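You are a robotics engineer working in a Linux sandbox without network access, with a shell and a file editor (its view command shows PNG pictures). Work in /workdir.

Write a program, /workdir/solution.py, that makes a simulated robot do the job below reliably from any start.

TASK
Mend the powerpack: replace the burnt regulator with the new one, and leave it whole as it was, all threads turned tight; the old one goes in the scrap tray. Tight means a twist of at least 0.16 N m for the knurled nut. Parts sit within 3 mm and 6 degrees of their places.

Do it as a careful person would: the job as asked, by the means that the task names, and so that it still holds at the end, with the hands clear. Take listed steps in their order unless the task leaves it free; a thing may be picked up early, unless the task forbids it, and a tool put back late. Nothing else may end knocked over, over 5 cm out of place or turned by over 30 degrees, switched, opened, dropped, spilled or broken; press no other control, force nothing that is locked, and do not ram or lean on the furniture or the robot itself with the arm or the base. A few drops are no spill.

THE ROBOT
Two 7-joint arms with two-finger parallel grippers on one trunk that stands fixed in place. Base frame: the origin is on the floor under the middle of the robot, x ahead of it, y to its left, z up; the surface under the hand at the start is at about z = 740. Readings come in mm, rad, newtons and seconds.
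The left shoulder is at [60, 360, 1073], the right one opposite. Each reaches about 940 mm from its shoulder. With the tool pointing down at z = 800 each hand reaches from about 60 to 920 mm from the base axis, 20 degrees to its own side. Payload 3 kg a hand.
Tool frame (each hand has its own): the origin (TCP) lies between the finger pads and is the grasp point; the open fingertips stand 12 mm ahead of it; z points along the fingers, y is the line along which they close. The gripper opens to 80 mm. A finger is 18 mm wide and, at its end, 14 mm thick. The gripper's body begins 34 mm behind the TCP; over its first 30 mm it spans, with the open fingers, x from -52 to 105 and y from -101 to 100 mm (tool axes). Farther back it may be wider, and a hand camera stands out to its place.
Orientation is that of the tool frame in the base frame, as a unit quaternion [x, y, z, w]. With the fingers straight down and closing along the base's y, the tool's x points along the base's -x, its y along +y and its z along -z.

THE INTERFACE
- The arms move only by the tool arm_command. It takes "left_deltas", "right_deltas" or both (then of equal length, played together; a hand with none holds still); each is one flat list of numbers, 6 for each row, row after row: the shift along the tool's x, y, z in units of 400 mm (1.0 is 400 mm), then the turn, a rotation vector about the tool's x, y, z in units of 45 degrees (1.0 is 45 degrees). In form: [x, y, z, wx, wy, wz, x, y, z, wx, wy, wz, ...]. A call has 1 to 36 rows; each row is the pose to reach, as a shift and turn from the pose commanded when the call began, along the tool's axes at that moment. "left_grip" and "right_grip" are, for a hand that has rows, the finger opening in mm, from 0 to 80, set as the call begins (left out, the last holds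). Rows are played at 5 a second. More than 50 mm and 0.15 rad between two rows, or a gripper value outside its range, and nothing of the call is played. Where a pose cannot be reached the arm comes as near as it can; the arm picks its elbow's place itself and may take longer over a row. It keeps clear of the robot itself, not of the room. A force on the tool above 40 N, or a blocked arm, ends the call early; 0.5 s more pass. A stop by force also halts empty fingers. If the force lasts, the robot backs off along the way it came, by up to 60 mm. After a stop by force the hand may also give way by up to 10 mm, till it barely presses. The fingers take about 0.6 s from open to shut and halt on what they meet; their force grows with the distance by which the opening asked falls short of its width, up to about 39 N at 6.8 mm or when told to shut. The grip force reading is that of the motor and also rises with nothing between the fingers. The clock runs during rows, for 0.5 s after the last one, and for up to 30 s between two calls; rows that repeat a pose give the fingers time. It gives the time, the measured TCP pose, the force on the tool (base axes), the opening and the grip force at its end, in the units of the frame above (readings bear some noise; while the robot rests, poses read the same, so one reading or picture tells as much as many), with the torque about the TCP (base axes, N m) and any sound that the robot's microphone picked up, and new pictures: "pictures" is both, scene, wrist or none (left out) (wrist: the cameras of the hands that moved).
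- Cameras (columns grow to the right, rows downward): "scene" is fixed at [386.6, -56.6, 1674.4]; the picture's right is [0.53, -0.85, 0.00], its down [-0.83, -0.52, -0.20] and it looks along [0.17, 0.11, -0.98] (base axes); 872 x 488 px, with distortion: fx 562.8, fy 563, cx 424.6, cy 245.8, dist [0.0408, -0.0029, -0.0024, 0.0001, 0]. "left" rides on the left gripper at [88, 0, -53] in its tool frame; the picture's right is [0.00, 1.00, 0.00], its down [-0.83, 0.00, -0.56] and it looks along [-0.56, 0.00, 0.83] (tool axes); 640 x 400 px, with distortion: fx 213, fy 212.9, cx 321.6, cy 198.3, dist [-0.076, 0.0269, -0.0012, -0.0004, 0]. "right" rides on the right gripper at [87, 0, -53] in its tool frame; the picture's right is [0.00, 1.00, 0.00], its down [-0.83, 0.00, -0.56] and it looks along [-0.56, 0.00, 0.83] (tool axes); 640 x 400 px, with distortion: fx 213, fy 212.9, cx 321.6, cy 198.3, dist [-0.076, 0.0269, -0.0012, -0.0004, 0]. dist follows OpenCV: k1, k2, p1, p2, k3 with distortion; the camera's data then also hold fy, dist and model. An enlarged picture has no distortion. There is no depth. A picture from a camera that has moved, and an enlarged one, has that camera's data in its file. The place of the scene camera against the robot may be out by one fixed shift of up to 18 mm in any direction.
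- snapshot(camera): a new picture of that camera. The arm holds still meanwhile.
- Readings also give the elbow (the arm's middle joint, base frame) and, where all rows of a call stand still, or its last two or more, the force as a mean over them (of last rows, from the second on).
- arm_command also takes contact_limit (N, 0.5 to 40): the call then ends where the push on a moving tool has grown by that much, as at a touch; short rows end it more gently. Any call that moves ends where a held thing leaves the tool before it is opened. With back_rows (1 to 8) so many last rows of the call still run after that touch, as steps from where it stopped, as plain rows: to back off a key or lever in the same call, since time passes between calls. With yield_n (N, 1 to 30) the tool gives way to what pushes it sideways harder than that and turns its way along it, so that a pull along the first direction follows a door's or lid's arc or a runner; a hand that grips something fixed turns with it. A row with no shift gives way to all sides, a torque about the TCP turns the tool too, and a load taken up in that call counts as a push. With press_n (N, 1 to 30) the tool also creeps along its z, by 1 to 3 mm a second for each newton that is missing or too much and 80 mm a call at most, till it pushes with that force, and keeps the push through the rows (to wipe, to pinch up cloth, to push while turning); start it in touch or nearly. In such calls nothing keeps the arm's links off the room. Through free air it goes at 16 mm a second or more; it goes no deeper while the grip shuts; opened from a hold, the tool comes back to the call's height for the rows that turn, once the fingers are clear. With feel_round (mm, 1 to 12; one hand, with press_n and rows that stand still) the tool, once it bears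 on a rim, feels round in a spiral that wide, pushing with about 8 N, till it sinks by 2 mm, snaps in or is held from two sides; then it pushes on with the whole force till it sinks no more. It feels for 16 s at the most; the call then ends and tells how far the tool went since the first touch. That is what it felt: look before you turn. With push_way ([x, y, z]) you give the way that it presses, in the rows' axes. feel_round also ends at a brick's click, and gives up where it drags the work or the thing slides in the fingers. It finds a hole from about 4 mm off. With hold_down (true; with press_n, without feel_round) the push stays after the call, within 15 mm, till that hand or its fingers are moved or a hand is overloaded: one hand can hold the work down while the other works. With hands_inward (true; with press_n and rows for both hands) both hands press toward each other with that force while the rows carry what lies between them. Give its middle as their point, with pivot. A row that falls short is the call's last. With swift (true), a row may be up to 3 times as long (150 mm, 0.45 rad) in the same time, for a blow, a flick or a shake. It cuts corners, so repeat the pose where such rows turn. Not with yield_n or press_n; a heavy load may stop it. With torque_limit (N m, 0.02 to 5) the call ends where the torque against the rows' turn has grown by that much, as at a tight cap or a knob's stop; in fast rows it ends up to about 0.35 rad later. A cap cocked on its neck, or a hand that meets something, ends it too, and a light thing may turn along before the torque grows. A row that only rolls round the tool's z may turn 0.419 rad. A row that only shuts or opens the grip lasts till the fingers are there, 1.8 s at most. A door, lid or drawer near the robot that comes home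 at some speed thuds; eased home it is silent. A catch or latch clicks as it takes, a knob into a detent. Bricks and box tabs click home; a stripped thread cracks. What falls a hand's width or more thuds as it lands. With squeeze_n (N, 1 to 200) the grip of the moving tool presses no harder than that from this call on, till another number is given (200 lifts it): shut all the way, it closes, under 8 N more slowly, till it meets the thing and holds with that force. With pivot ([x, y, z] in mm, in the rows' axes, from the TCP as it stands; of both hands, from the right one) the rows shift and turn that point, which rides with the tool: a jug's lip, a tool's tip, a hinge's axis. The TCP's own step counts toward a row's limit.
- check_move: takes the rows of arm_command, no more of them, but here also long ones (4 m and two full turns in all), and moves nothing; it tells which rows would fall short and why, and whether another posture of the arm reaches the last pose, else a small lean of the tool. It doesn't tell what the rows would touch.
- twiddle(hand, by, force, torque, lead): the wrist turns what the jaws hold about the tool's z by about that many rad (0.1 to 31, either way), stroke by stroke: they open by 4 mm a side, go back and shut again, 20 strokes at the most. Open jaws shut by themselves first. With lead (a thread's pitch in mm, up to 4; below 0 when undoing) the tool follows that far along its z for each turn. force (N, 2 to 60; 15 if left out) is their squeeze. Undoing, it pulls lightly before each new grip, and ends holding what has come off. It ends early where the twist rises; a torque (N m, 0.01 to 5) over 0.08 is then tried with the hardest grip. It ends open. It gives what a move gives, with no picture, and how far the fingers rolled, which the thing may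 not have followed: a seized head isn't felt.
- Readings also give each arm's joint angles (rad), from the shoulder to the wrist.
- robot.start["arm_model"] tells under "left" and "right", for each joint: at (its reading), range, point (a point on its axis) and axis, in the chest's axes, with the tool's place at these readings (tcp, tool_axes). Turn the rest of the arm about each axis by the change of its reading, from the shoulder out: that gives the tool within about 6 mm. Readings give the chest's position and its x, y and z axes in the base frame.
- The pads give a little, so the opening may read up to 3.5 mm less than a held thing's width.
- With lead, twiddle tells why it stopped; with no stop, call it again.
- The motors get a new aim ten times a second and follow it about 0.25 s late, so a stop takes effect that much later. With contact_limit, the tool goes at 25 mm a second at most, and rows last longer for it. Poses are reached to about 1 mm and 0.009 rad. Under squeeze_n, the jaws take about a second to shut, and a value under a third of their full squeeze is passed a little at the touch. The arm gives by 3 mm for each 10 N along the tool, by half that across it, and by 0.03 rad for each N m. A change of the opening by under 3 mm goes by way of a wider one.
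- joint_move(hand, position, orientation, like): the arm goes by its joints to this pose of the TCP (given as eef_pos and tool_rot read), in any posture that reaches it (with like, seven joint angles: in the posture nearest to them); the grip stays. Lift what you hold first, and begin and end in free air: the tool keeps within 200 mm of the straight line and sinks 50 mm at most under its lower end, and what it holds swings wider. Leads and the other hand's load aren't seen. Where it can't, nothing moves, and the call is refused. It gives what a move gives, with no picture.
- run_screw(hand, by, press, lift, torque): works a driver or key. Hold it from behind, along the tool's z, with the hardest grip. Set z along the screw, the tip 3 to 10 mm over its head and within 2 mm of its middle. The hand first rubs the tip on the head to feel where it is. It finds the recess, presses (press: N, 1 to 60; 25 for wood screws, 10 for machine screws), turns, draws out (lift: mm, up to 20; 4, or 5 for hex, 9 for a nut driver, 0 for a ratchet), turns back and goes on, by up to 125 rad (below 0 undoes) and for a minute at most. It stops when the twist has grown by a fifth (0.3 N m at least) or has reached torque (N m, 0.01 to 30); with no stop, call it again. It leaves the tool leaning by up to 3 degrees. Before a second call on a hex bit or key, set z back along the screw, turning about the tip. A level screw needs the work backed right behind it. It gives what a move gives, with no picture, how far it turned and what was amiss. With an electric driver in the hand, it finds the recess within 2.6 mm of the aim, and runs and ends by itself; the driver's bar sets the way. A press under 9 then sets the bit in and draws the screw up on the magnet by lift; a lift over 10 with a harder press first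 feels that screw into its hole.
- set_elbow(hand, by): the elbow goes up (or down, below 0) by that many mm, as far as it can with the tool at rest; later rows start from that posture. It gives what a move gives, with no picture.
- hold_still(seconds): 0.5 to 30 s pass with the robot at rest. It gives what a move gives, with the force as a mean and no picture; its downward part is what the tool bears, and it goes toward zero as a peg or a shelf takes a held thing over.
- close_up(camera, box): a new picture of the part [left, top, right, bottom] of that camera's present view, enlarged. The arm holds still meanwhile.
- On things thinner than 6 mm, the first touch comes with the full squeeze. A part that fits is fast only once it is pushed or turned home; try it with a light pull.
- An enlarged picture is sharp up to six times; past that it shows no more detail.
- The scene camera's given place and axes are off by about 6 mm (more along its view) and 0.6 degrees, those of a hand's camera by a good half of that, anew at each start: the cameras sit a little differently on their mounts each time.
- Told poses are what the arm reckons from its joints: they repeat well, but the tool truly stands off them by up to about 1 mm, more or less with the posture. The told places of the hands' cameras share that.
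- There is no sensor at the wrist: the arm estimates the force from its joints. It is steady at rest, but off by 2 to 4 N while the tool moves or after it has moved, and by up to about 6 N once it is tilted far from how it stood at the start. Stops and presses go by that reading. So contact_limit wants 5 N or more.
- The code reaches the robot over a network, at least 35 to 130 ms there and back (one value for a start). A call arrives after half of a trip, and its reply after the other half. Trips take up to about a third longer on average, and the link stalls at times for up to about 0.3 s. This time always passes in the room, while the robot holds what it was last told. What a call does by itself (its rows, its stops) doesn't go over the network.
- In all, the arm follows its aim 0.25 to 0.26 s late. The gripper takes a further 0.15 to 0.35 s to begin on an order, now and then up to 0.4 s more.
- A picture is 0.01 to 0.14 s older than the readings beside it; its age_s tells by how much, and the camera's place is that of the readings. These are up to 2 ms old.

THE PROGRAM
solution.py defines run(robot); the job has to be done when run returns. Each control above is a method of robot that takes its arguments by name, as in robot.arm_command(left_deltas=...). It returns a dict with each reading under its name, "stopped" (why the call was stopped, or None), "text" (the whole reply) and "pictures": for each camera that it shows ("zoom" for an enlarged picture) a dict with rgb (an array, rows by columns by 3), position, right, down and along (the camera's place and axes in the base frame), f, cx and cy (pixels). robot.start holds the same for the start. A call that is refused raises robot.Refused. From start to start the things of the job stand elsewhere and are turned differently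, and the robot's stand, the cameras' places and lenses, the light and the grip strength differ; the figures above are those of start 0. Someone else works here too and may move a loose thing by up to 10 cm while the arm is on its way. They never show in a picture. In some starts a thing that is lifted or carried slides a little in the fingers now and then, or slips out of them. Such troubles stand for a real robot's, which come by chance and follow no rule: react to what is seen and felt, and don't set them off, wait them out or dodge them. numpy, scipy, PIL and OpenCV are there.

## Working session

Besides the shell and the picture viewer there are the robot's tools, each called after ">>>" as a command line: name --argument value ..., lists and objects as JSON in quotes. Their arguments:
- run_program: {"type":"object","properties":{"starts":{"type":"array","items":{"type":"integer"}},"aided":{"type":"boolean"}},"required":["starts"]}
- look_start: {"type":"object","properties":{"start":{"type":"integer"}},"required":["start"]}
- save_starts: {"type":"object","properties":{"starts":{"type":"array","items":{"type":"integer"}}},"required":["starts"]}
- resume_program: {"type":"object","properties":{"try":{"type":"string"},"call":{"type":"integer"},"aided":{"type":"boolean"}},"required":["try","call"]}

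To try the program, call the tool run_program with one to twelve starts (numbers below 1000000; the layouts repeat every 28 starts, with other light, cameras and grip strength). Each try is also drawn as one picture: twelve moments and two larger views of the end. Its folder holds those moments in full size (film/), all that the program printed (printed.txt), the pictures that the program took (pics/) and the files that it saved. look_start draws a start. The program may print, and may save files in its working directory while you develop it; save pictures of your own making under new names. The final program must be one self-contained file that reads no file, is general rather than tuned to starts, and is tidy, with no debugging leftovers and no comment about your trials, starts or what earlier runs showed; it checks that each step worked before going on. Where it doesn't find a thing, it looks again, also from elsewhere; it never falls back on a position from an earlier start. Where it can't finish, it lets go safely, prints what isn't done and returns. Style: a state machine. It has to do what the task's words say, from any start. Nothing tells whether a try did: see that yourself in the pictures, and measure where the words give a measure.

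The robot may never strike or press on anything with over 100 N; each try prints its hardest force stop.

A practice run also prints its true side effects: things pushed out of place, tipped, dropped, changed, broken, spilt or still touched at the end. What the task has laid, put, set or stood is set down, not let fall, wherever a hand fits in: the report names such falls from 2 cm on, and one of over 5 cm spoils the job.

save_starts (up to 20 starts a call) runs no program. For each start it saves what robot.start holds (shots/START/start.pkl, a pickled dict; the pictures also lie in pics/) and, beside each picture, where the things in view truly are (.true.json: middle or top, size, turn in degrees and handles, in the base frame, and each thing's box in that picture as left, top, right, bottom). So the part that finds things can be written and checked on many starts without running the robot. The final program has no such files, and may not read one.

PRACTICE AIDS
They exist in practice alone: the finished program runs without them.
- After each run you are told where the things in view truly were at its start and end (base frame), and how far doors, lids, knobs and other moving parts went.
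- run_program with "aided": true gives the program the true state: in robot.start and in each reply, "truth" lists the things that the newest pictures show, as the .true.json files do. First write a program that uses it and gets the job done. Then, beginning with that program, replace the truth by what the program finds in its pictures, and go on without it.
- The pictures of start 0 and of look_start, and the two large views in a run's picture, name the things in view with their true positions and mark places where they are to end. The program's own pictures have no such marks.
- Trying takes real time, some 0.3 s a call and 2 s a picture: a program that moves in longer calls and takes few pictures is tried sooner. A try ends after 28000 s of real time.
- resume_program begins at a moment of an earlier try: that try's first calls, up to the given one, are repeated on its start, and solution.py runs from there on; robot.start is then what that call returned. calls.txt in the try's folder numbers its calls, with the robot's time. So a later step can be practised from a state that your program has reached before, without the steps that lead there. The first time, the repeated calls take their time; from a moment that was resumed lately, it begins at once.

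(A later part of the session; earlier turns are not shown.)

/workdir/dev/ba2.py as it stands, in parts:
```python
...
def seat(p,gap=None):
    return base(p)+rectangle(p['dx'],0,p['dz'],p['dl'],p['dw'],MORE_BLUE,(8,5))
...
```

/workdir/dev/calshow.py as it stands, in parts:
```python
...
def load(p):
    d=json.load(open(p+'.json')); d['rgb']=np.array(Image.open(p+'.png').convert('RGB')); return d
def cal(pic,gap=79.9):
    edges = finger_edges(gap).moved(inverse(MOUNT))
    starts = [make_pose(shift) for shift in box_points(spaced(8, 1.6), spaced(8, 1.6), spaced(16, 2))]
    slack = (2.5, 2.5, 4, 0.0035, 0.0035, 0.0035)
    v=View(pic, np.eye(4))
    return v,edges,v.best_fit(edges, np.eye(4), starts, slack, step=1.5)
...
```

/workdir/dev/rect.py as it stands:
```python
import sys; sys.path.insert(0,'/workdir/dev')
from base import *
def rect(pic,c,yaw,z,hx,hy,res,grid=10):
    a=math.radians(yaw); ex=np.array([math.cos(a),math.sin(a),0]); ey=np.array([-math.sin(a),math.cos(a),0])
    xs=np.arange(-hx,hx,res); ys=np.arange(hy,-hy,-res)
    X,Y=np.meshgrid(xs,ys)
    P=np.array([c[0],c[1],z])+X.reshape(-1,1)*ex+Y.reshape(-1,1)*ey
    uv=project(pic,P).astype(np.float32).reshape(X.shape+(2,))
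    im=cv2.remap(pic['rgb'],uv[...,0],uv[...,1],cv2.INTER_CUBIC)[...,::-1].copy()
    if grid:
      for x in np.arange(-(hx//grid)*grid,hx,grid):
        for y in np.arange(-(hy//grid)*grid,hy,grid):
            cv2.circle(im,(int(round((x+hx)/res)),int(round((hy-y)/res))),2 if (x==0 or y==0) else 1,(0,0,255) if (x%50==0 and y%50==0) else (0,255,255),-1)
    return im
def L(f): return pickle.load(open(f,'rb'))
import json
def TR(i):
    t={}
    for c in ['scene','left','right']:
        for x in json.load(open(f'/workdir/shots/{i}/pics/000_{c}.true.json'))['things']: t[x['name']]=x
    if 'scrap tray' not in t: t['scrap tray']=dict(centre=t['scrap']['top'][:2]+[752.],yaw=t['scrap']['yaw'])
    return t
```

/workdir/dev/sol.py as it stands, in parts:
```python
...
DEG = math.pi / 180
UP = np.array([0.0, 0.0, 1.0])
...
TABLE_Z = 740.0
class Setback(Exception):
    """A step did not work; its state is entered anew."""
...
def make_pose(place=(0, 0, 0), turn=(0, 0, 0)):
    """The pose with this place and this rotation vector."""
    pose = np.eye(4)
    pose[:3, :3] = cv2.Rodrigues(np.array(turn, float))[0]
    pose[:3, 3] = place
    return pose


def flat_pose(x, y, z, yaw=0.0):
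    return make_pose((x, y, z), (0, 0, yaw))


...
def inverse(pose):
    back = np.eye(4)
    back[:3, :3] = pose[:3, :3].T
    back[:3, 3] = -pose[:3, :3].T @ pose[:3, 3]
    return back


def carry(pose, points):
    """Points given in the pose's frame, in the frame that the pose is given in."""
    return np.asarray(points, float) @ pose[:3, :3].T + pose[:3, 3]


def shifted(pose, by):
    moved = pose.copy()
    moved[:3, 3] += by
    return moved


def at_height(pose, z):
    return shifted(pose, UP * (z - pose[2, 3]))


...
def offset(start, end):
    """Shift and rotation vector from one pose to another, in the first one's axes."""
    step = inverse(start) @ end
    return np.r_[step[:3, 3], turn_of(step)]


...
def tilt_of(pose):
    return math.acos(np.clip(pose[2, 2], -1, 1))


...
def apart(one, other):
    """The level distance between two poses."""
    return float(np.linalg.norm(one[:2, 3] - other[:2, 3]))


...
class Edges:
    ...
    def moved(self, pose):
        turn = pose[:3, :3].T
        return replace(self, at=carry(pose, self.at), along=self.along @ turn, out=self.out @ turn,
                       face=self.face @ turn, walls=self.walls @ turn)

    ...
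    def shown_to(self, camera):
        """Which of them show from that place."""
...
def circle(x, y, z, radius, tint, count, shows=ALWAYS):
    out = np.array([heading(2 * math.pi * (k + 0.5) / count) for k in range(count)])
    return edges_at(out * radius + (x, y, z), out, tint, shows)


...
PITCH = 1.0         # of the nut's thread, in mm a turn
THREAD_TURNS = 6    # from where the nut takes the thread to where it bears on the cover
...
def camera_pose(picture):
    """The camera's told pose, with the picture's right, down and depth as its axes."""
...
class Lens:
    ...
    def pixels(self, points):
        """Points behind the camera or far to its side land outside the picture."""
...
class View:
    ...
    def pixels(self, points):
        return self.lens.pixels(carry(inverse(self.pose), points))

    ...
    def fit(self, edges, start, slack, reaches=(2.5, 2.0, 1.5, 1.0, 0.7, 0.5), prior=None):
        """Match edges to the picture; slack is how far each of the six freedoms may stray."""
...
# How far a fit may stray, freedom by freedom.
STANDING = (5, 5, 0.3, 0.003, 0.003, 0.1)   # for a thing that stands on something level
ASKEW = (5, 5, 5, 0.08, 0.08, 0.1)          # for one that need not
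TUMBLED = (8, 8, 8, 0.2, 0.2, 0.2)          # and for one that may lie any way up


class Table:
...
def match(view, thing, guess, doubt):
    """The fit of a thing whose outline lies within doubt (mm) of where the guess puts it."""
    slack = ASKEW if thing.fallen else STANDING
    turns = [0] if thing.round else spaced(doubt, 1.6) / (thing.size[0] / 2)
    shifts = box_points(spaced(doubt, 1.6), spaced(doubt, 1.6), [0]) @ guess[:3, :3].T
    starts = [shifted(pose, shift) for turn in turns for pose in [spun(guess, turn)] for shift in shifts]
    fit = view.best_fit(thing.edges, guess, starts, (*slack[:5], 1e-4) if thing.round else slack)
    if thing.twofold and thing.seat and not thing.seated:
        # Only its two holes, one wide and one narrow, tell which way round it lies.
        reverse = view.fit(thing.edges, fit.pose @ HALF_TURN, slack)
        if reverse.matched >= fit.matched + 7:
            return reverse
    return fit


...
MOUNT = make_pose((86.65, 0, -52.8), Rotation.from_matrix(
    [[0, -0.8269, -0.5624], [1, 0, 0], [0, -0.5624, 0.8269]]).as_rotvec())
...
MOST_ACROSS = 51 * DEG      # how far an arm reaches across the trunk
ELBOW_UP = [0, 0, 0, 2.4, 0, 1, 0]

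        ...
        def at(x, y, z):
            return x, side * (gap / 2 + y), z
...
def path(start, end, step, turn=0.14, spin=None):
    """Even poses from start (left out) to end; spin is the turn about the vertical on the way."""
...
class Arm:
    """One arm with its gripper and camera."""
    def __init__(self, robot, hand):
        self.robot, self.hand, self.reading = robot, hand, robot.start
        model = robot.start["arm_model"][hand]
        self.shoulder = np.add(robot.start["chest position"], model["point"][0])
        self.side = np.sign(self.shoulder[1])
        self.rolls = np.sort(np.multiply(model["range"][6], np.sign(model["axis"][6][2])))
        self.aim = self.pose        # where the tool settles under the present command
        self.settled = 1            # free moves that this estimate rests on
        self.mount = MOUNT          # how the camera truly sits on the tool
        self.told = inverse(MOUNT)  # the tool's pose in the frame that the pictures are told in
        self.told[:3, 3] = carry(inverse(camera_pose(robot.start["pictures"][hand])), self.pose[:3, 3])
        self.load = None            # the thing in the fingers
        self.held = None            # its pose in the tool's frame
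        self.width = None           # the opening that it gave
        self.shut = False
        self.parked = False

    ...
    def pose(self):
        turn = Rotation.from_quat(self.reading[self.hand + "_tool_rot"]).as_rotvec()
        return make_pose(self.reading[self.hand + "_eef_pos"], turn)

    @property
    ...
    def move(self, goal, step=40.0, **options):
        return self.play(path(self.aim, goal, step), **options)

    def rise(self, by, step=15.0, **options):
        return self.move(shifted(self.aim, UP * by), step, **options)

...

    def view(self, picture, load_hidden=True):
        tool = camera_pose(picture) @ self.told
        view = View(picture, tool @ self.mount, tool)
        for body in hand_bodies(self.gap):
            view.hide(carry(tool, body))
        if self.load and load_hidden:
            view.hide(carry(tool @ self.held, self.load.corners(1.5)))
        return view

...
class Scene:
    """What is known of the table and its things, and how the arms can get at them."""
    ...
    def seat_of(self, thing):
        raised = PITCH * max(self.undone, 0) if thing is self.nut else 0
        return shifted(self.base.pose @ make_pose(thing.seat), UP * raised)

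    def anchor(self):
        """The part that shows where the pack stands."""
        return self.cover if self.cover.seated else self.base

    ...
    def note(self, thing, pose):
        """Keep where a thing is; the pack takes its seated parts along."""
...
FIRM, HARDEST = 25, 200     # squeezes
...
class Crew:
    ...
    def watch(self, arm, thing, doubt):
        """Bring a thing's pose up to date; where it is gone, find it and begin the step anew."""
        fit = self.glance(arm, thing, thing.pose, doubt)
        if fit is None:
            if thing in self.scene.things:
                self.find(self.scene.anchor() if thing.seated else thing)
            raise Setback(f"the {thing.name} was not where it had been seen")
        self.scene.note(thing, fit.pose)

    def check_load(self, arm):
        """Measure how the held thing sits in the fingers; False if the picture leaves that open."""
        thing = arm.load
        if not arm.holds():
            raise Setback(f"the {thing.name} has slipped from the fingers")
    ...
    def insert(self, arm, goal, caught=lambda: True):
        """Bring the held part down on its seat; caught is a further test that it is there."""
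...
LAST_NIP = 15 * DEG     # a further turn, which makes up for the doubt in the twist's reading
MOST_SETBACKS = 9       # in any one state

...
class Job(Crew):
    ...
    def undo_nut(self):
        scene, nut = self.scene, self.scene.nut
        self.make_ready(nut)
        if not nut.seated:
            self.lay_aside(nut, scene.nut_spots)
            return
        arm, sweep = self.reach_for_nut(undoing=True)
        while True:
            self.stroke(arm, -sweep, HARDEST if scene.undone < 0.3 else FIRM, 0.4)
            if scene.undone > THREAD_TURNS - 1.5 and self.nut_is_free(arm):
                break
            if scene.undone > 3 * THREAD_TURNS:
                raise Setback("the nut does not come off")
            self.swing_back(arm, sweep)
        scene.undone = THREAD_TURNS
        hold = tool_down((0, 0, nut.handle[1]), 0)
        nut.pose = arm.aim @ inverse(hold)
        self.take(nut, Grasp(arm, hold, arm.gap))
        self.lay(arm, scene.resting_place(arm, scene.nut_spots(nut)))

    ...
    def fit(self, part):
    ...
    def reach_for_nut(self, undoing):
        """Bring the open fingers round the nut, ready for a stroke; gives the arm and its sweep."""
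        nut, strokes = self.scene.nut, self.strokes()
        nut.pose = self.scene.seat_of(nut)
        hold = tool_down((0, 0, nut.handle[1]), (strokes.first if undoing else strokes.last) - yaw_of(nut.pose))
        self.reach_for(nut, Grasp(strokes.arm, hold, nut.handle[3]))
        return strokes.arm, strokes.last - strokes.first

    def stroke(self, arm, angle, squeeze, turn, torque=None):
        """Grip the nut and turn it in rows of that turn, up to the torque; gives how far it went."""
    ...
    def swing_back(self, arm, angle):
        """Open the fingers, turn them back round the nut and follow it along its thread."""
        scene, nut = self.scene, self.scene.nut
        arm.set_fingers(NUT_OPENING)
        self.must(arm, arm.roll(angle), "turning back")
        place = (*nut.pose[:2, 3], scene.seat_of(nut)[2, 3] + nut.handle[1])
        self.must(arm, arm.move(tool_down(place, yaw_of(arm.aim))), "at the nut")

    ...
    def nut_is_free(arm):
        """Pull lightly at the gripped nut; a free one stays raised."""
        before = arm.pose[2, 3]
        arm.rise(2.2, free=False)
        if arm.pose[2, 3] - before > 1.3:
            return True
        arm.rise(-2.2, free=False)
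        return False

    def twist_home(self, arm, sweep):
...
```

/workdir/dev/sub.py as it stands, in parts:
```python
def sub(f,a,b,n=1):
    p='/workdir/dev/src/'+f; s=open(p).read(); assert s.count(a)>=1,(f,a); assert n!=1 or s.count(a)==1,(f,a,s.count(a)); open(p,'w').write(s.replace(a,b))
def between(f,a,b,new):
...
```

```bash
cd /workdir; cat > /tmp/ed.py <<'EOF'
import sys; sys.path.insert(0,'/workdir/dev')
from sub import *
sub('35_find.py','''STANDING = (5, 5, 0.3, 0.003, 0.003, 0.1)   # for a thing that stands on something level
ASKEW = (5, 5, 5, 0.08, 0.08, 0.1)          # for one that need not
''','''STANDING = (5, 5, 0.3, 0.003, 0.003, 0.1)   # for a thing that stands on something level
LARGE = (5, 5, 1, 0.003, 0.003, 0.1)        # for such a thing whose size tells its distance
ASKEW = (5, 5, 5, 0.08, 0.08, 0.1)          # for one that need not stand level
''')
sub('35_find.py','''    slack = ASKEW if thing.fallen else STANDING
''','''    slack = ASKEW if thing.fallen else LARGE if thing.size[0] > 150 else STANDING
''')
sub('40_arm.py','''        self.aim = self.pose        # where the tool settles under the present command
''','''        self.excess = 0.0           # how far the tool truly stands over its told height
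        self.aim = self.pose        # where the tool settles under the present command
''')
sub('40_arm.py','''        return make_pose(self.reading[self.hand + "_eef_pos"], turn)
''','''        return make_pose(self.reading[self.hand + "_eef_pos"] + UP * self.excess, turn)
''')
sub('40_arm.py','''    def view(self, picture, load_hidden=True):
        tool = camera_pose(picture) @ self.told
''','''    def learn_height(self, seen, true):
        """Correct the tool's reckoned height by a thing that was seen at another height than its true one."""
        by = np.clip(self.excess + true - seen, -MOST_EXCESS, MOST_EXCESS) - self.excess
        self.excess, self.aim = self.excess + by, shifted(self.aim, UP * by)

    def view(self, picture, load_hidden=True):
        tool = shifted(camera_pose(picture) @ self.told, UP * self.excess)
''')
sub('40_arm.py','''ELBOW_UP = ''','''MOST_EXCESS = 3.5           # how far the told height of a tool may be out
ELBOW_UP = ''')
sub('60_crew.py','''            raise Setback(f"the {thing.name} was not where it had been seen")
        self.scene.note(thing, fit.pose)
''','''            raise Setback(f"the {thing.name} was not where it had been seen")
        if thing is self.scene.anchor():
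            height = TABLE_Z + (thing.seat[2] if thing.seat else 0)
            arm.learn_height(fit.pose[2, 3], height)
            fit.pose = at_height(fit.pose, height)
        self.scene.note(thing, fit.pose)
''')
sub('50_plan.py','''        raised = PITCH * max(self.undone, 0) if thing is self.nut else 0
''','''        raised = PITCH * np.clip(self.undone, 0, THREAD_TURNS) if thing is self.nut else 0
''')
sub('70_job.py','''        arm, sweep = self.reach_for_nut(undoing=True)
        while True:
            self.stroke(arm, -sweep, HARDEST if scene.undone < 0.3 else FIRM, 0.4)
            if scene.undone > THREAD_TURNS - 1.5 and self.nut_is_free(arm):
                break
            if scene.undone > 3 * THREAD_TURNS:
                raise Setback("the nut does not come off")
            self.swing_back(arm, sweep)
''','''        arm, sweep = self.reach_for_nut(undoing=True)
        # One that has only slipped on to its stud comes off without a turn.
        angle = 0 if scene.undone > NEARLY_OFF else sweep
        while True:
            self.stroke(arm, -angle, HARDEST if scene.undone < 0.3 else FIRM, 0.4)
            if scene.undone > NEARLY_OFF and self.nut_is_free(arm):
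                break
            if scene.undone > 3 * THREAD_TURNS:
                raise Setback("the nut does not come off")
            self.swing_back(arm, angle)
            angle = sweep
''')
sub('70_job.py','''MOST_SETBACKS = 9 ''','''NEARLY_OFF = 4.5        # turns undone, from which on the nut is tried with a pull
MOST_SETBACKS = 9 ''')
sub('70_job.py','''        """Pull lightly at the gripped nut; a free one stays raised."""
        before = arm.pose[2, 3]
        arm.rise(2.2, free=False)
        if arm.pose[2, 3] - before > 1.3:
            return True
        arm.rise(-2.2, free=False)
        return False
''','''        """Pull lightly at the gripped nut, and once more if it gives; a free one stays raised."""
        down, before = arm.aim, arm.pose[2, 3]
        for least in (0.35, 1.8):
            arm.rise(2.2, free=False)
            if arm.pose[2, 3] - before < least:
                arm.move(down, free=False)
                return False
        return True
''')
EOF
python3 /tmp/ed.py; python3 dev/build.py; awk 'length>118' dev/sol.py; ls runs/044_start679856/*.pkl; cat > /tmp/t.py <<'EOF'
import sys,glob; sys.path.insert(0,'/workdir/dev')
from rect import L
import sol
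from sol import *
class R: pass
r=R(); r.start=L('/workdir/shots/1/start.pkl'); arm=Arm(r,'right'); sc=Scene([arm])
for f in sorted(glob.glob('/workdir/runs/0[34]*/gl_*.pkl')):
    d=L(f)
    if d['thing'] not in('cover','powerpack base'): continue
    th=sc.cover if d['thing']=='cover' else sc.base
    t=d['truth'].get('powerpack cover' if d['thing']=='cover' else d['thing'])
    if not t or 'centre' not in t or t['tilt']>1: continue
    g=flat_pose(*t['centre'][:2],t['foot_top_z'][0],t['yaw']*DEG)
    arm.mount=d['mount']; arm.reading=dict(r.start); arm.reading['right_finger_gap']=d['gap']
    if apart(g,d['pose'])>15: continue
    v=arm.view(d['pic']); out=[]
    for z in (0.3,1,2):
        sol.LARGE=(5,5,z,.003,.003,.1); ft=match(v,th,d['pose'],d['doubt']); out.append('%.2f/%d %s'%(ft.share,ft.shown,np.round(ft.pose[:3,3]-g[:3,3],1)))
    print(f[14:],d['thing'][:9],*out,sep=' | ')
EOF
python3 /tmp/t.py
```

```text
runs/044_start679856/gl_007.pkl
runs/044_start679856/gl_008.pkl
runs/044_start679856/gl_009.pkl
runs/044_start679856/gl_010.pkl
runs/044_start679856/gl_403.pkl
runs/044_start679856/gl_405.pkl
runs/044_start679856/gl_412.pkl
runs/044_start679856/gl_414.pkl
runs/044_start679856/gl_429.pkl
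runs/044_start679856/gl_434.pkl
runs/044_start679856/gl_480.pkl
runs/044_start679856/gl_482.pkl
runs/044_start679856/gl_489.pkl
runs/044_start679856/gl_491.pkl
runs/044_start679856/gl_493.pkl
runs/044_start679856/gl_501.pkl
runs/044_start679856/gl_502.pkl
runs/044_start679856/gl_503.pkl
runs/044_start679856/gl_512.pkl
runs/044_start679856/gl_513.pkl
runs/044_start679856/gl_516.pkl
runs/044_start679856/gl_543.pkl
runs/044_start679856/gl_545.pkl
runs/044_start679856/gl_561.pkl
034_start226/gl_129.pkl | powerpack | 0.48/122 [-1.3 -1.2 -0.9] | 0.87/122 [ 0.8  1.3 -3.3] | 0.88/122 [ 0.9  1.3 -3.4]
038_start1/gl_256.pkl | powerpack | 0.46/122 [2.3 0.2 5.7] | 0.84/122 [-0.2 -0.9  0.1] | 0.83/122 [-0.3 -0.9 -0.2]
044_start679856/gl_403.pkl | powerpack | 0.74/122 [-1.8 -0.3 -1.5] | 0.89/122 [-1.6 -0.1 -2.2] | 0.88/122 [-1.5 -0.1 -2.2]
044_start679856/gl_405.pkl | powerpack | 0.48/122 [-3.7 -2.5 -0.6] | 0.85/122 [-1.8 -0.5 -2.5] | 0.86/122 [-1.7 -0.5 -2.6]
044_start679856/gl_434.pkl | powerpack | 0.39/122 [-1.5 -0.4 -2.1] | 0.74/122 [-1.2 -1.2  1. ] | 0.73/122 [-1.4 -1.4  1.1]
044_start679856/gl_480.pkl | powerpack | 0.48/122 [-3.8 -3.4  0.9] | 0.88/122 [-1.8 -0.6 -2.6] | 0.88/122 [-1.7 -0.6 -2.7]
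044_start679856/gl_482.pkl | powerpack | 0.50/122 [-2.8 -2.1 -0.4] | 0.92/122 [-1.6 -0.5 -2.4] | 0.92/122 [-1.6 -0.5 -2.4]
```

```bash
cd /workdir; grep -n -E "calibrate|glance (cover|powerpack)|#12[0-9] " runs/034_start226/log.txt | cut -c1-170 | head -40
```

```text
2:   0.0 #1 calibrate left True share 1.00 [0.91 -0.22 -8.95]
3:   0.0 #2 calibrate right True share 0.98 [-1.19 1.69 1.27]
4:   0.0 #5 glance cover share 0.84/140  m62 step [2.9 -0.6 -0.4] 1.9 ERR [0.0 3.2 -0.4] yaw 0.2 tilt 0.3/0  
16:  11.4 #11 glance cover share 0.65/139  m35 step [1.0 -1.9 -0.5] -0.4 ERR [1.0 1.3 -0.9] yaw -0.2 tilt 0.5/0  
120: 167.2 #111 glance cover share 0.74/144  m49 step [1.1 -0.8 -1.2] 1.2 ERR [1.1 1.4 -2.1] yaw -0.1 tilt 0.4/0  
122: 168.8 #113 glance cover share 1.00/113  m68 step [0.7 0.5 -1.1] 0.1 ERR [1.8 2.0 -3.2] yaw 0.0 tilt 0.2/0  
129: 178.1 #120 load cover share 0.95/92 step [0.0 -0.2 -0.0] [-0.1 -0.0 -0.1] ERR [-0.7 -0.3 0.5] yaw -0.2 tilt 0.2/0
130: 182.7 #121   l 19 {'contact_limit': 8} [603.4 -165.1 810.5] yaw 129 F [0.3 0.1 -0.3] Tz 0.12 gap 39.7 36.2 J[0.7 1.0 0.2 1.2 -0.2 0.9 -0.1] E[297 160 1176]   
131: 182.7 #122 load cover share 0.98/92 step [-0.1 0.2 0.0] [0.1 0.0 0.1] ERR [-0.2 -0.3 0.4] yaw -0.1 tilt 0.1/0
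132: 185.1 #123   l 8 {'contact_limit': 6} [603.7 -165.0 805.5] yaw 129 F [0.2 0.6 0.5] Tz 0.06 gap 39.7 35.6 J[0.7 1.0 0.2 1.2 -0.2 0.9 -0.1] E[297 159 1173]  STOP stopp
133: 185.1 #123 lower cover height 0.4 off [0.3 -0.2 0.4 0.0 -0.1 0.2]
134: 186.3 #124   l 1 {'left_grip': 49.0} [603.7 -165.0 805.5] yaw 129 F [1.2 0.5 0.0] Tz 0.05 gap 48.7 0.1 J[0.7 1.0 0.2 1.2 -0.2 0.9 -0.0] E[297 159 1174]   
135: 187.8 #125   l 3 {'contact_limit': 10} [603.6 -164.8 827.8] yaw 129 F [-0.3 1.2 -0.3] Tz 0.05 gap 48.7 0.1 J[0.7 1.0 0.2 1.2 -0.2 1.0 -0.1] E[294 163 1186]   
136: 188.8 #126   l 2 {} [603.6 -164.9 874.7] yaw 129 F [-0.2 0.0 1.3] Tz 0.01 gap 48.7 0.0 J[0.7 0.9 0.2 1.2 -0.2 1.0 -0.1] E[287 169 1209]   
137: 188.8 #127 glance cover share 0.73/144  m47 step [0.0 0.1 -1.1] 0.2 ERR [0.2 0.5 -1.1] yaw -0.0 tilt 0.5/0  
138: 188.8 #127 ===== LIFT_SINK turns 6.00 real 452
139: 188.8 #127 plan heat sink left turn 0 lean 0 skew 0 cost 5  [463 -98 740]
140: 192.0 #128   l 12 {'left_grip': 47.0} [683.0 -47.7 867.6] yaw -140 F [1.5 -1.3 2.7] Tz 0.06 gap 47.1 0.0 J[0.7 0.9 -0.1 1.3 0.1 1.0 1.2] E[296 187 1218]   
141: 192.0 #129 glance powerpack base share 0.47/122 NONE m8 step [-3.4 -2.3 -0.9] -0.1 ERR [-1.6 -0.4 -0.9] yaw -0.1 tilt 0.3/0  
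160: 216.4 #145 glance powerpack base share 0.87/122  m54 step [-1.0 -2.5 0.2] -0.1 ERR [0.8 -0.5 0.2] yaw -0.1 tilt 0.2/0  
188: 243.2 #172 glance cover share 1.00/129  m77 step [0.0 -3.0 0.8] 1.8 ERR [0.9 -0.5 0.8] yaw 0.0 tilt 0.4/0  
525: 641.2 #466 glance cover share 1.00/144  m86 step [-0.2 -0.2 -0.0] 0.0 ERR [0.6 -0.6 0.8] yaw 0.0 tilt 0.4/0  
527: 642.8 #468 glance cover share 1.00/132  m79 step [-0.4 -0.2 0.1] -0.0 ERR [0.2 -0.9 0.9] yaw 0.0 tilt 0.4/0  
540: 654.8 #479 glance cover share 1.00/144  m86 step [0.1 -0.4 -0.2] 0.2 ERR [0.3 -1.2 0.7] yaw 0.2 tilt 0.4/0  
542: 656.3 #481 glance cover share 1.00/132  m79 step [-0.3 0.3 0.1] 0.0 ERR [0.0 -0.9 0.8] yaw 0.2 tilt 0.4/0  
556: 674.1 #493 glance cover share 0.96/134  m74 step [-1.0 -0.1 -0.6] -0.3 ERR [0.0 -1.0 0.2] yaw -0.1 tilt 0.1/0  
558: 675.7 #495 glance cover share 0.98/126  m74 step [-0.1 0.4 -0.2] 0.0 ERR [-0.1 -0.6 -0.0] yaw -0.1 tilt 0.2/0  
571: 688.3 #506 glance cover share 0.95/122  m67 step [0.9 0.0 0.0] -0.0 ERR [-0.2 -0.6 0.0] yaw -0.1 tilt 0.2/0  
573: 689.9 #508 glance cover share 0.95/122  m67 step [-0.4 -0.1 -0.1] 0.0 ERR [-0.6 -0.7 -0.1] yaw -0.1 tilt 0.3/0  
```

```bash
cd /workdir; sed -n '4,20p;116,129p;139,162p' runs/034_start226/log.txt | cut -c1-200
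```

```text
   0.0 #5 glance cover share 0.84/140  m62 step [2.9 -0.6 -0.4] 1.9 ERR [0.0 3.2 -0.4] yaw 0.2 tilt 0.3/0  
   0.0 #5 spot cover 0.84/62[715 -15 752] ERR [0.0 3.2 -0.4] yaw 0.2 tilt 0.3/0
   0.0 #6 glance new regulator share 1.00/67  m40 step [3.1 -1.9 -0.3] 0.1 ERR [1.4 3.0 -0.3] yaw 0.3 tilt 0.2/0  
   0.0 #6 spot new regulator 1.00/40[543 -26 740] ERR [1.4 3.0 -0.3] yaw 0.3 tilt 0.2/0
   0.0 #7 glance scrap tray share 0.83/41  m18 step [-3.8 3.5 -0.6] 0.1 ERR [-1.6 0.3 -0.6] yaw -0.1 tilt 0.4/0  
   0.0 #7 spot scrap tray 0.83/18[857 124 739] ERR [-1.6 0.3 -0.6] yaw -0.1 tilt 0.4/0
   0.0 #7 ===== MAKE_ROOM turns 0.00 real 15
   0.0 #7 roomier None
   0.0 #7 ===== UNDO_NUT turns 0.00 real 15
   5.2 #8   r 8 {} [304.6 -271.3 1149.9] yaw 150 F [-0.5 -1.3 -0.9] Tz 0.09 gap 80.0 0.0 J[0.2 -1.0 0.1 2.7 0.1 1.5 0.8] E[-158 -392 1314]   
   9.8 #9   l 20 {'left_grip': 32.0} [690.5 44.4 915.7] yaw 22 F [-0.1 0.7 0.4] Tz 0.12 gap 31.9 0.0 J[0.1 0.7 0.4 1.5 -0.3 1.0 -2.1] E[313 294 1269]   
  11.4 #10   l 5 {} [726.6 -5.5 890.2] yaw -18 F [0.8 -0.5 1.1] Tz 0.10 gap 31.9 0.1 J[0.2 1.0 0.5 1.2 -0.5 1.1 -2.8] E[347 267 1197]   
  11.4 #11 glance cover share 0.65/139  m35 step [1.0 -1.9 -0.5] -0.4 ERR [1.0 1.3 -0.9] yaw -0.2 tilt 0.5/0  
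  11.4 #12 glance knurled nut share 0.89/46  m19 step [-0.5 -0.9 -0.0] 0.0 ERR [0.4 0.1 -0.3] yaw 0.0 tilt 0.0/0  REL [0.92 0.37 -0.04 0.03 0.02 -0.00]
  13.1 #13   l 4 {} [726.2 -8.9 840.2] yaw -18 F [-0.1 1.3 0.9] Tz 0.19 gap 31.9 0.1 J[0.2 1.0 0.5 1.2 -0.5 1.1 -2.7] E[355 261 1173]   
  13.1 #14 glance knurled nut share 0.70/47  m9 step [1.0 -0.8 -0.0] 0.0 ERR [1.4 -0.8 -0.4] yaw 0.0 tilt 0.0/0  REL [0.64 1.68 -0.07 0.01 0.02 0.00]
  15.0 #15   l 6 {'contact_limit': 8} [727.5 -10.2 818.9] yaw -18 F [1.1 -1.0 1.7] Tz 0.19 gap 31.9 0.1 J[0.2 1.1 0.5 1.1 -0.5 1.0 -2.7] E[358 259 1160]   
 164.2 #109 glance knurled nut share 0.83/46  m17 step [0.6 -0.7 -0.1] -0.0 ERR [0.5 0.1 -0.1] yaw 0.0 tilt 0.0/0  
 164.2 #109 ===== LIFT_COVER turns 6.00 real 399
 164.2 #109 plan cover left turn 0 lean 0 skew 0 cost 3  [632 -201 740]
 167.2 #110   l 11 {'left_grip': 49.0} [679.3 -46.9 886.5] yaw -141 F [0.5 0.7 1.4] Tz 0.03 gap 49.3 0.1 J[0.7 0.8 -0.1 1.3 0.1 1.0 1.2] E[289 189 1231]   
 167.2 #111 glance cover share 0.74/144  m49 step [1.1 -0.8 -1.2] 1.2 ERR [1.1 1.4 -2.1] yaw -0.1 tilt 0.4/0  
 168.8 #112   l 4 {} [680.3 -48.0 837.7] yaw -140 F [1.0 0.0 0.9] Tz 0.20 gap 49.3 0.1 J[0.7 0.9 -0.1 1.3 0.1 0.9 1.2] E[299 182 1207]   
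 168.8 #113 glance cover share 1.00/113  m68 step [0.7 0.5 -1.1] 0.1 ERR [1.8 2.0 -3.2] yaw 0.0 tilt 0.2/0  
 170.7 #114   l 6 {'contact_limit': 8} [681.8 -48.0 817.1] yaw -140 F [0.6 0.9 2.0] Tz 0.08 gap 49.3 0.0 J[0.7 0.9 -0.1 1.3 0.1 0.9 1.2] E[304 181 1195]   
 171.9 #115   l 1 {'squeeze_n': 200, 'left_grip': 0.0} [681.7 -48.1 817.2] yaw -140 F [-2.1 -0.8 5.3] Tz 0.08 gap 39.7 36.0 J[0.7 0.9 -0.1 1.3 0.1 0.9 1.2] E[304 181 1195]   
 173.3 #116   l 3 {'contact_limit': 12} [681.7 -47.4 830.1] yaw -140 F [0.5 0.4 -1.0] Tz -0.09 gap 39.7 36.2 J[0.7 0.9 -0.1 1.3 0.1 0.9 1.2] E[302 183 1202]   
 174.7 #117   l 4 {} [681.5 -47.6 901.1] yaw -140 F [1.1 -1.1 -0.9] Tz 0.13 gap 39.7 36.0 J[0.7 0.8 -0.1 1.3 0.1 1.0 1.2] E[289 192 1234]   
 174.7 #118 load cover share 0.97/92 step [1.8 0.0 -1.7] [-0.2 -0.0 0.3] ERR [-0.0 -0.4 -0.0] yaw 0.3 tilt 0.1/0
 178.1 #119   l 12 {} [603.2 -165.0 899.6] yaw 129 F [1.2 0.7 -0.6] Tz 0.03 gap 39.7 35.7 J[0.7 0.9 0.2 1.2 -0.2 1.1 -0.1] E[284 172 1219]   
 178.1 #120 load cover share 0.95/92 step [0.0 -0.2 -0.0] [-0.1 -0.0 -0.1] ERR [-0.7 -0.3 0.5] yaw -0.2 tilt 0.2/0
 188.8 #127 plan heat sink left turn 0 lean 0 skew 0 cost 5  [463 -98 740]
 192.0 #128   l 12 {'left_grip': 47.0} [683.0 -47.7 867.6] yaw -140 F [1.5 -1.3 2.7] Tz 0.06 gap 47.1 0.0 J[0.7 0.9 -0.1 1.3 0.1 1.0 1.2] E[296 187 1218]   
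 192.0 #129 glance powerpack base share 0.47/122 NONE m8 step [-3.4 -2.3 -0.9] -0.1 ERR [-1.6 -0.4 -0.9] yaw -0.1 tilt 0.3/0  
 192.0 #130 spot powerpack base NOTHING
 195.2 #131   l 9 {} [681.0 27.8 980.8] yaw 152 F [-0.2 -0.3 2.1] Tz 0.01 gap 47.1 0.0 J[0.4 0.6 0.1 1.5 -0.0 1.1 0.0] E[274 254 1295]   
 195.2 #132 spot powerpack base NOTHING
 197.5 #133   l 6 {} [557.2 -94.2 979.4] yaw 138 F [0.7 0.0 1.6] Tz 0.11 gap 47.1 0.1 J[0.6 0.5 0.2 1.7 -0.1 1.0 0.1] E[231 228 1318]   
 197.5 #134 spot powerpack base NOTHING
 200.8 #135   l 11 {} [752.0 164.7 979.6] yaw 164 F [0.1 0.3 2.0] Tz 0.08 gap 47.1 0.1 J[0.3 0.6 -0.0 1.4 -0.0 1.1 -0.0] E[301 292 1282]   
 200.8 #136 spot powerpack base NOTHING
 205.4 #137   l 17 {} [305.9 271.0 1149.2] yaw -150 F [-0.5 1.6 1.8] Tz 0.08 gap 47.1 0.0 J[0.3 -1.0 0.1 2.7 0.0 1.5 0.8] E[-152 416 1315]   
 209.4 #138   r 17 {} [668.5 20.6 979.9] yaw -148 F [-3.3 0.0 -2.5] Tz 0.20 gap 80.0 0.0 J[0.4 0.6 0.2 1.4 -0.2 1.1 0.1] E[286 -251 1282]   
 209.4 #139 spot powerpack base NOTHING
 211.8 #140   r 6 {} [557.5 -95.0 980.1] yaw -152 F [-3.0 -0.1 -1.1] Tz 0.14 gap 80.0 0.1 J[0.2 0.2 0.3 2.1 -0.1 0.9 0.0] E[180 -309 1373]   
 211.8 #141 spot powerpack base NOTHING
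 214.2 #142   r 6 {} [654.4 47.0 980.4] yaw -146 F [-1.1 -0.8 -1.4] Tz 0.26 gap 80.0 0.1 J[0.4 0.6 0.3 1.4 -0.2 1.1 0.1] E[284 -241 1279]   
 214.2 #143 spot powerpack base NOTHING
 214.2 #143 !!!!! SETBACK the powerpack base is nowhere to be seen
 214.2 #143 ===== LIFT_SINK turns 6.00 real 500
 214.2 #143 plan heat sink right turn 0 lean 0 skew 0 cost 1  [712 -31 740]
 216.4 #144   r 5 {'right_grip': 47.0} [682.4 -45.8 867.6] yaw -140 F [-2.8 -0.4 1.1] Tz 0.21 gap 47.1 0.0 J[0.3 0.7 0.2 1.6 -0.2 0.9 -0.1] E[312 -271 1261]   
 216.4 #145 glance powerpack base share 0.87/122  m54 step [-1.0 -2.5 0.2] -0.1 ERR [0.8 -0.5 0.2] yaw -0.1 tilt 0.2/0  
 216.4 #146 glance heat sink share 0.92/106  m55 step [-0.4 0.6 0.3] 0.1 ERR [0.4 -0.2 0.3] yaw -0.0 tilt 0.2/0  REL [-0.27 -0.69 0.26 0.05 0.00 0.05]
 218.1 #147   r 4 {} [681.5 -48.1 819.4] yaw -140 F [-2.5 -1.9 -0.5] Tz 0.28 gap 47.1 0.0 J[0.3 0.8 0.2 1.6 -0.2 0.8 -0.1] E[325 -266 1239]   
```

```bash
cd /workdir; cat > /tmp/t2.py <<'EOF'
import sys,glob,json; sys.path.insert(0,'/workdir/dev')
from rect import L
import sol
from sol import *
from calshow import load,cal
from PIL import Image
class R: pass
r=R(); r.start=L('/workdir/shots/1/start.pkl'); arm=Arm(r,'left'); sc=Scene([arm])
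run='/workdir/runs/034_start226/'
d=L(run+'gl_129.pkl'); print(offset(MOUNT,d['mount'])*[1,1,1,57,57,57]); print({k:(v.get('centre'),v.get('yaw')) for k,v in d['truth'].items()})
for f in sorted(glob.glob(run+'pics/0[01]*_zoom.json')):
    j=json.load(open(f)); print(f[-13:],j['position'],j['along'],j['f'],j['cx'],j['cy'],j['age_s'])
EOF
python3 /tmp/t2.py
```

```text
[ 0.91341609 -0.21639377 -8.95242499 -0.02894068 -0.08965438 -0.32734582]
{'powerpack base': ([716.0, -19.0, 776.0], -140.0), 'new regulator': ([542.0, -29.0, 748.0], -128.0), 'powerpack cover': ([632.0, -201.0, 773.0], 129.0), 'knurled nut': ([781.0, 194.0, 747.0], 14.0), 'scrap': (None, -135.0), 'scrap tray': ([859.0, 124.0, 752.0], -135.0), 'heat sink': ([681.0, -48.0, 788.0], -140.0), 'burnt regulator': ([681.0, -48.0, 769.0], -140.0)}
001_zoom.json [469.9, 249.8, 1073.3] [0.5631, -0.0003, -0.8264] 376.3 322.5 33.3 0.031
002_zoom.json [409.2, -177.7, 1108.6] [0.5635, -0.0003, -0.8261] 376.3 322.5 33.3 0.044
005_zoom.json [469.8, 250.0, 1073.3] [0.5631, 0.0002, -0.8264] 710.2 839.8 145.1 0.022
006_zoom.json [469.8, 250.0, 1073.2] [0.5631, 0.0002, -0.8264] 1171.5 1320.0 667.2 0.03
007_zoom.json [469.8, 250.0, 1073.2] [0.5631, 0.0002, -0.8264] 1208.5 648.1 -135.0 0.035
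013_zoom.json [806.8, -31.8, 939.0] [-0.5361, 0.1722, -0.8263] 364.0 296.8 245.3 0.034
014_zoom.json [806.9, -31.5, 938.5] [-0.5362, 0.1714, -0.8264] 1072.7 302.2 230.2 0.038
016_zoom.json [806.3, -35.5, 889.4] [-0.536, 0.1772, -0.8254] 1135.9 322.9 -30.5 0.028
```

```bash
cd /workdir; ls runs/034_start226/pics | grep zoom.json | head -30 | tr '\n' ' '; cat > /tmp/t2.py <<'EOF'
import sys,glob,json; sys.path.insert(0,'/workdir/dev')
from rect import L
import sol
from sol import *
from calshow import load,cal
from PIL import Image
class R: pass
r=R(); r.start=L('/workdir/shots/1/start.pkl'); arm=Arm(r,'left'); sc=Scene([arm])
run='/workdir/runs/034_start226/'
d=L(run+'gl_129.pkl'); arm.mount=d['mount']
for f in sorted(glob.glob(run+'pics/*_zoom.json'))[8:22]:
    j=json.load(open(f)); print(f[-13:],j['position'],j['along'],j['f'],j['cx'],j['cy'],j['age_s'])
EOF
python3 /tmp/t2.py
```

```text
001_zoom.json 002_zoom.json 005_zoom.json 006_zoom.json 007_zoom.json 013_zoom.json 014_zoom.json 016_zoom.json 122_zoom.json 125_zoom.json 127_zoom.json 133_zoom.json 135_zoom.json 137_zoom.json 143_zoom.json 145_zoom.json 148_zoom.json 153_zoom.json 155_zoom.json 173_zoom.json 174_zoom.json 176_zoom.json 182_zoom.json 184_zoom.json 188_zoom.json 191_zoom.json 196_zoom.json 198_zoom.json 200_zoom.json 202_zoom.json 122_zoom.json [665.3, 47.5, 898.9] [0.4151, -0.3831, -0.8251] 1099.4 330.9 -185.1 0.043
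125_zoom.json [718.4, 252.7, 897.7] [0.4154, -0.383, -0.8251] 1082.2 328.3 -187.1 0.047
127_zoom.json [718.8, 252.8, 808.5] [0.4123, -0.39, -0.8233] 1082.2 328.3 -187.1 0.022
133_zoom.json [718.6, 252.6, 896.3] [0.4119, -0.39, -0.8235] 1262.9 314.2 302.0 0.029
135_zoom.json [612.3, -100.4, 934.8] [0.4435, 0.361, -0.8205] 437.4 322.1 175.4 0.05
137_zoom.json [614.7, -102.3, 886.2] [0.4379, 0.3671, -0.8208] 395.0 326.6 108.4 0.048
143_zoom.json [617.0, -101.9, 950.6] [0.4294, 0.3625, -0.8271] 351.9 323.0 88.4 0.036
145_zoom.json [550.4, -99.1, 949.1] [0.3522, -0.4386, -0.8268] 347.4 323.8 88.9 0.022
148_zoom.json [550.6, -99.1, 860.0] [0.3527, -0.4386, -0.8266] 347.4 323.8 88.9 0.044
153_zoom.json [550.7, -99.1, 924.3] [0.3539, -0.4386, -0.8261] 432.5 323.1 173.4 0.026
155_zoom.json [618.0, -101.9, 916.8] [0.4316, 0.3635, -0.8256] 413.3 318.6 160.0 0.038
173_zoom.json [616.3, -102.4, 920.6] [0.4314, 0.3624, -0.8262] 387.9 315.7 168.1 0.033
174_zoom.json [616.3, -102.6, 920.5] [0.4317, 0.3615, -0.8264] 807.7 318.2 247.7 0.027
176_zoom.json [614.9, -104.3, 872.1] [0.4313, 0.3615, -0.8267] 748.6 307.1 64.9 0.034
```

```bash
cd /workdir; cat > /tmp/t2.py <<'EOF'
import sys,glob,json; sys.path.insert(0,'/workdir/dev')
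from rect import L
import sol
from sol import *
from calshow import load,cal
from PIL import Image
class R: pass
r=R(); r.start=L('/workdir/shots/1/start.pkl'); arm=Arm(r,'left'); sc=Scene([arm])
run='/workdir/runs/034_start226/'
d=L(run+'gl_129.pkl'); arm.mount=d['mount']
arm.reading=dict(r.start); arm.reading['left_finger_gap']=49.3
print(np.round(arm.told[:3,3],2), np.round(inverse(MOUNT)[:3,3],2))
ims=[]
for n,th,g in (('135',sc.cover,flat_pose(716,-19,752,-140*DEG)),('137',sc.cover,flat_pose(716,-19,752,-140*DEG)),('153',sc.cover,flat_pose(632,-201,740,129*DEG)),('155',sc.base,flat_pose(716,-19,740,-140*DEG)),('013',sc.cover,flat_pose(716,-19,752,-140*DEG))):
    pic=load(run+'pics/%s_zoom'%n); v=arm.view(pic); print(n,'tool',np.round(v.tool[:3,3],1),'tilt %.2f'%(180-tilt_of(v.tool)/DEG), np.round(v.tool[:3,2]*57.3,2))
    for sl in ((5,5,.3,.003,.003,.1),(5,5,1,.003,.003,.1),(5,5,5,.003,.003,.1),(5,5,5,.08,.08,.1)):
        sol.LARGE=sl; ft=match(v,th,g,6); print('   ',sl,'%.2f/%d'%(ft.share,ft.shown),np.round(offset(g,ft.pose)*[1,1,1,57,57,57],2))
    im=pic['rgb'].copy(); im=cv2.resize(im,None,fx=2,fy=2)
    for q in v.pixels(carry(g,th.edges.at[th.edges.moved(g).shown_to(v.pose[:3,3])])): cv2.circle(im,tuple((q*2+.5).round().astype(int)),2,(255,0,0),-1)
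    ims.append(cv2.resize(im,(1000,625)))
Image.fromarray(np.vstack([np.hstack(ims[:2]),np.hstack(ims[2:4])])).save('/tmp/cal.png')
EOF
python3 /tmp/t2.py
```

```text
[ 0.14 42.14 92.18] [-0.   41.95 92.39]
135 tool [680.2 -45.5 883.3] tilt 0.73 [  0.31   0.66 -57.3 ]
    (5, 5, 0.3, 0.003, 0.003, 0.1) 0.78/144 [ 0.18 -0.11 -1.2   0.01 -0.5   0.03]
    (5, 5, 1, 0.003, 0.003, 0.1) 1.00/144 [-2.01 -0.14 -3.05  0.05  0.   -0.07]
    (5, 5, 5, 0.003, 0.003, 0.1) 1.00/144 [-2.05 -0.14 -3.1   0.05  0.01 -0.07]
    (5, 5, 5, 0.08, 0.08, 0.1) 1.00/144 [-2.06 -0.11 -3.1   0.09  0.02 -0.06]
137 tool [681.7 -46.4 834.6] tilt 0.69 [  0.3    0.62 -57.3 ]
    (5, 5, 0.3, 0.003, 0.003, 0.1) 0.47/112 [ 0.68 -0.5  -0.54  0.02 -0.14 -0.49]
    (5, 5, 1, 0.003, 0.003, 0.1) 0.99/114 [-2.65 -0.36 -3.12  0.03  0.    0.  ]
    (5, 5, 5, 0.003, 0.003, 0.1) 0.99/114 [-2.7  -0.36 -3.16  0.03  0.01  0.  ]
    (5, 5, 5, 0.08, 0.08, 0.1) 0.99/114 [-2.7  -0.34 -3.16  0.05  0.01  0.01]
153 tool [ 605.1 -166.6  871.9] tilt 0.16 [ 1.60e-01  2.00e-02 -5.73e+01]
    (5, 5, 0.3, 0.003, 0.003, 0.1) 0.79/144 [-0.15 -0.26 -1.15  0.02 -0.37  0.22]
    (5, 5, 1, 0.003, 0.003, 0.1) 1.00/144 [-2.   -0.39 -2.72  0.01  0.06  0.13]
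    (5, 5, 5, 0.003, 0.003, 0.1) 1.00/144 [-2.04 -0.39 -2.77  0.01  0.07  0.13]
    (5, 5, 5, 0.08, 0.08, 0.1) 1.00/144 [-2.07 -0.38 -2.78  0.02  0.08  0.13]
155 tool [684.5 -46.1 864.5] tilt 0.29 [ -0.06   0.28 -57.3 ]
    (5, 5, 0.3, 0.003, 0.003, 0.1) 0.48/122 [ 1.33  0.17 -0.74  0.14 -0.22  0.02]
    (5, 5, 1, 0.003, 0.003, 0.1) 0.87/122 [-1.91 -0.34 -3.09 -0.    0.01 -0.02]
    (5, 5, 5, 0.003, 0.003, 0.1) 0.88/122 [-1.97 -0.33 -3.16  0.    0.03 -0.03]
    (5, 5, 5, 0.08, 0.08, 0.1) 0.88/122 [-1.99 -0.32 -3.18  0.02  0.05 -0.04]
013 tool [724.2  -5.4 886.6] tilt 0.05 [-4.00e-02  3.00e-02 -5.73e+01]
    (5, 5, 0.3, 0.003, 0.003, 0.1) 0.63/139 [-1.39 -1.43 -0.52  0.1   0.36 -1.1 ]
    (5, 5, 1, 0.003, 0.003, 0.1) 0.96/139 [ 1.21 -3.43 -3.42  0.04  0.05 -1.03]
    (5, 5, 5, 0.003, 0.003, 0.1) 0.96/139 [ 1.24 -3.45 -3.45  0.04  0.03 -1.02]
    (5, 5, 5, 0.08, 0.08, 0.1) 0.96/139 [ 1.21 -3.42 -3.43  0.07  0.05 -1.03]
```

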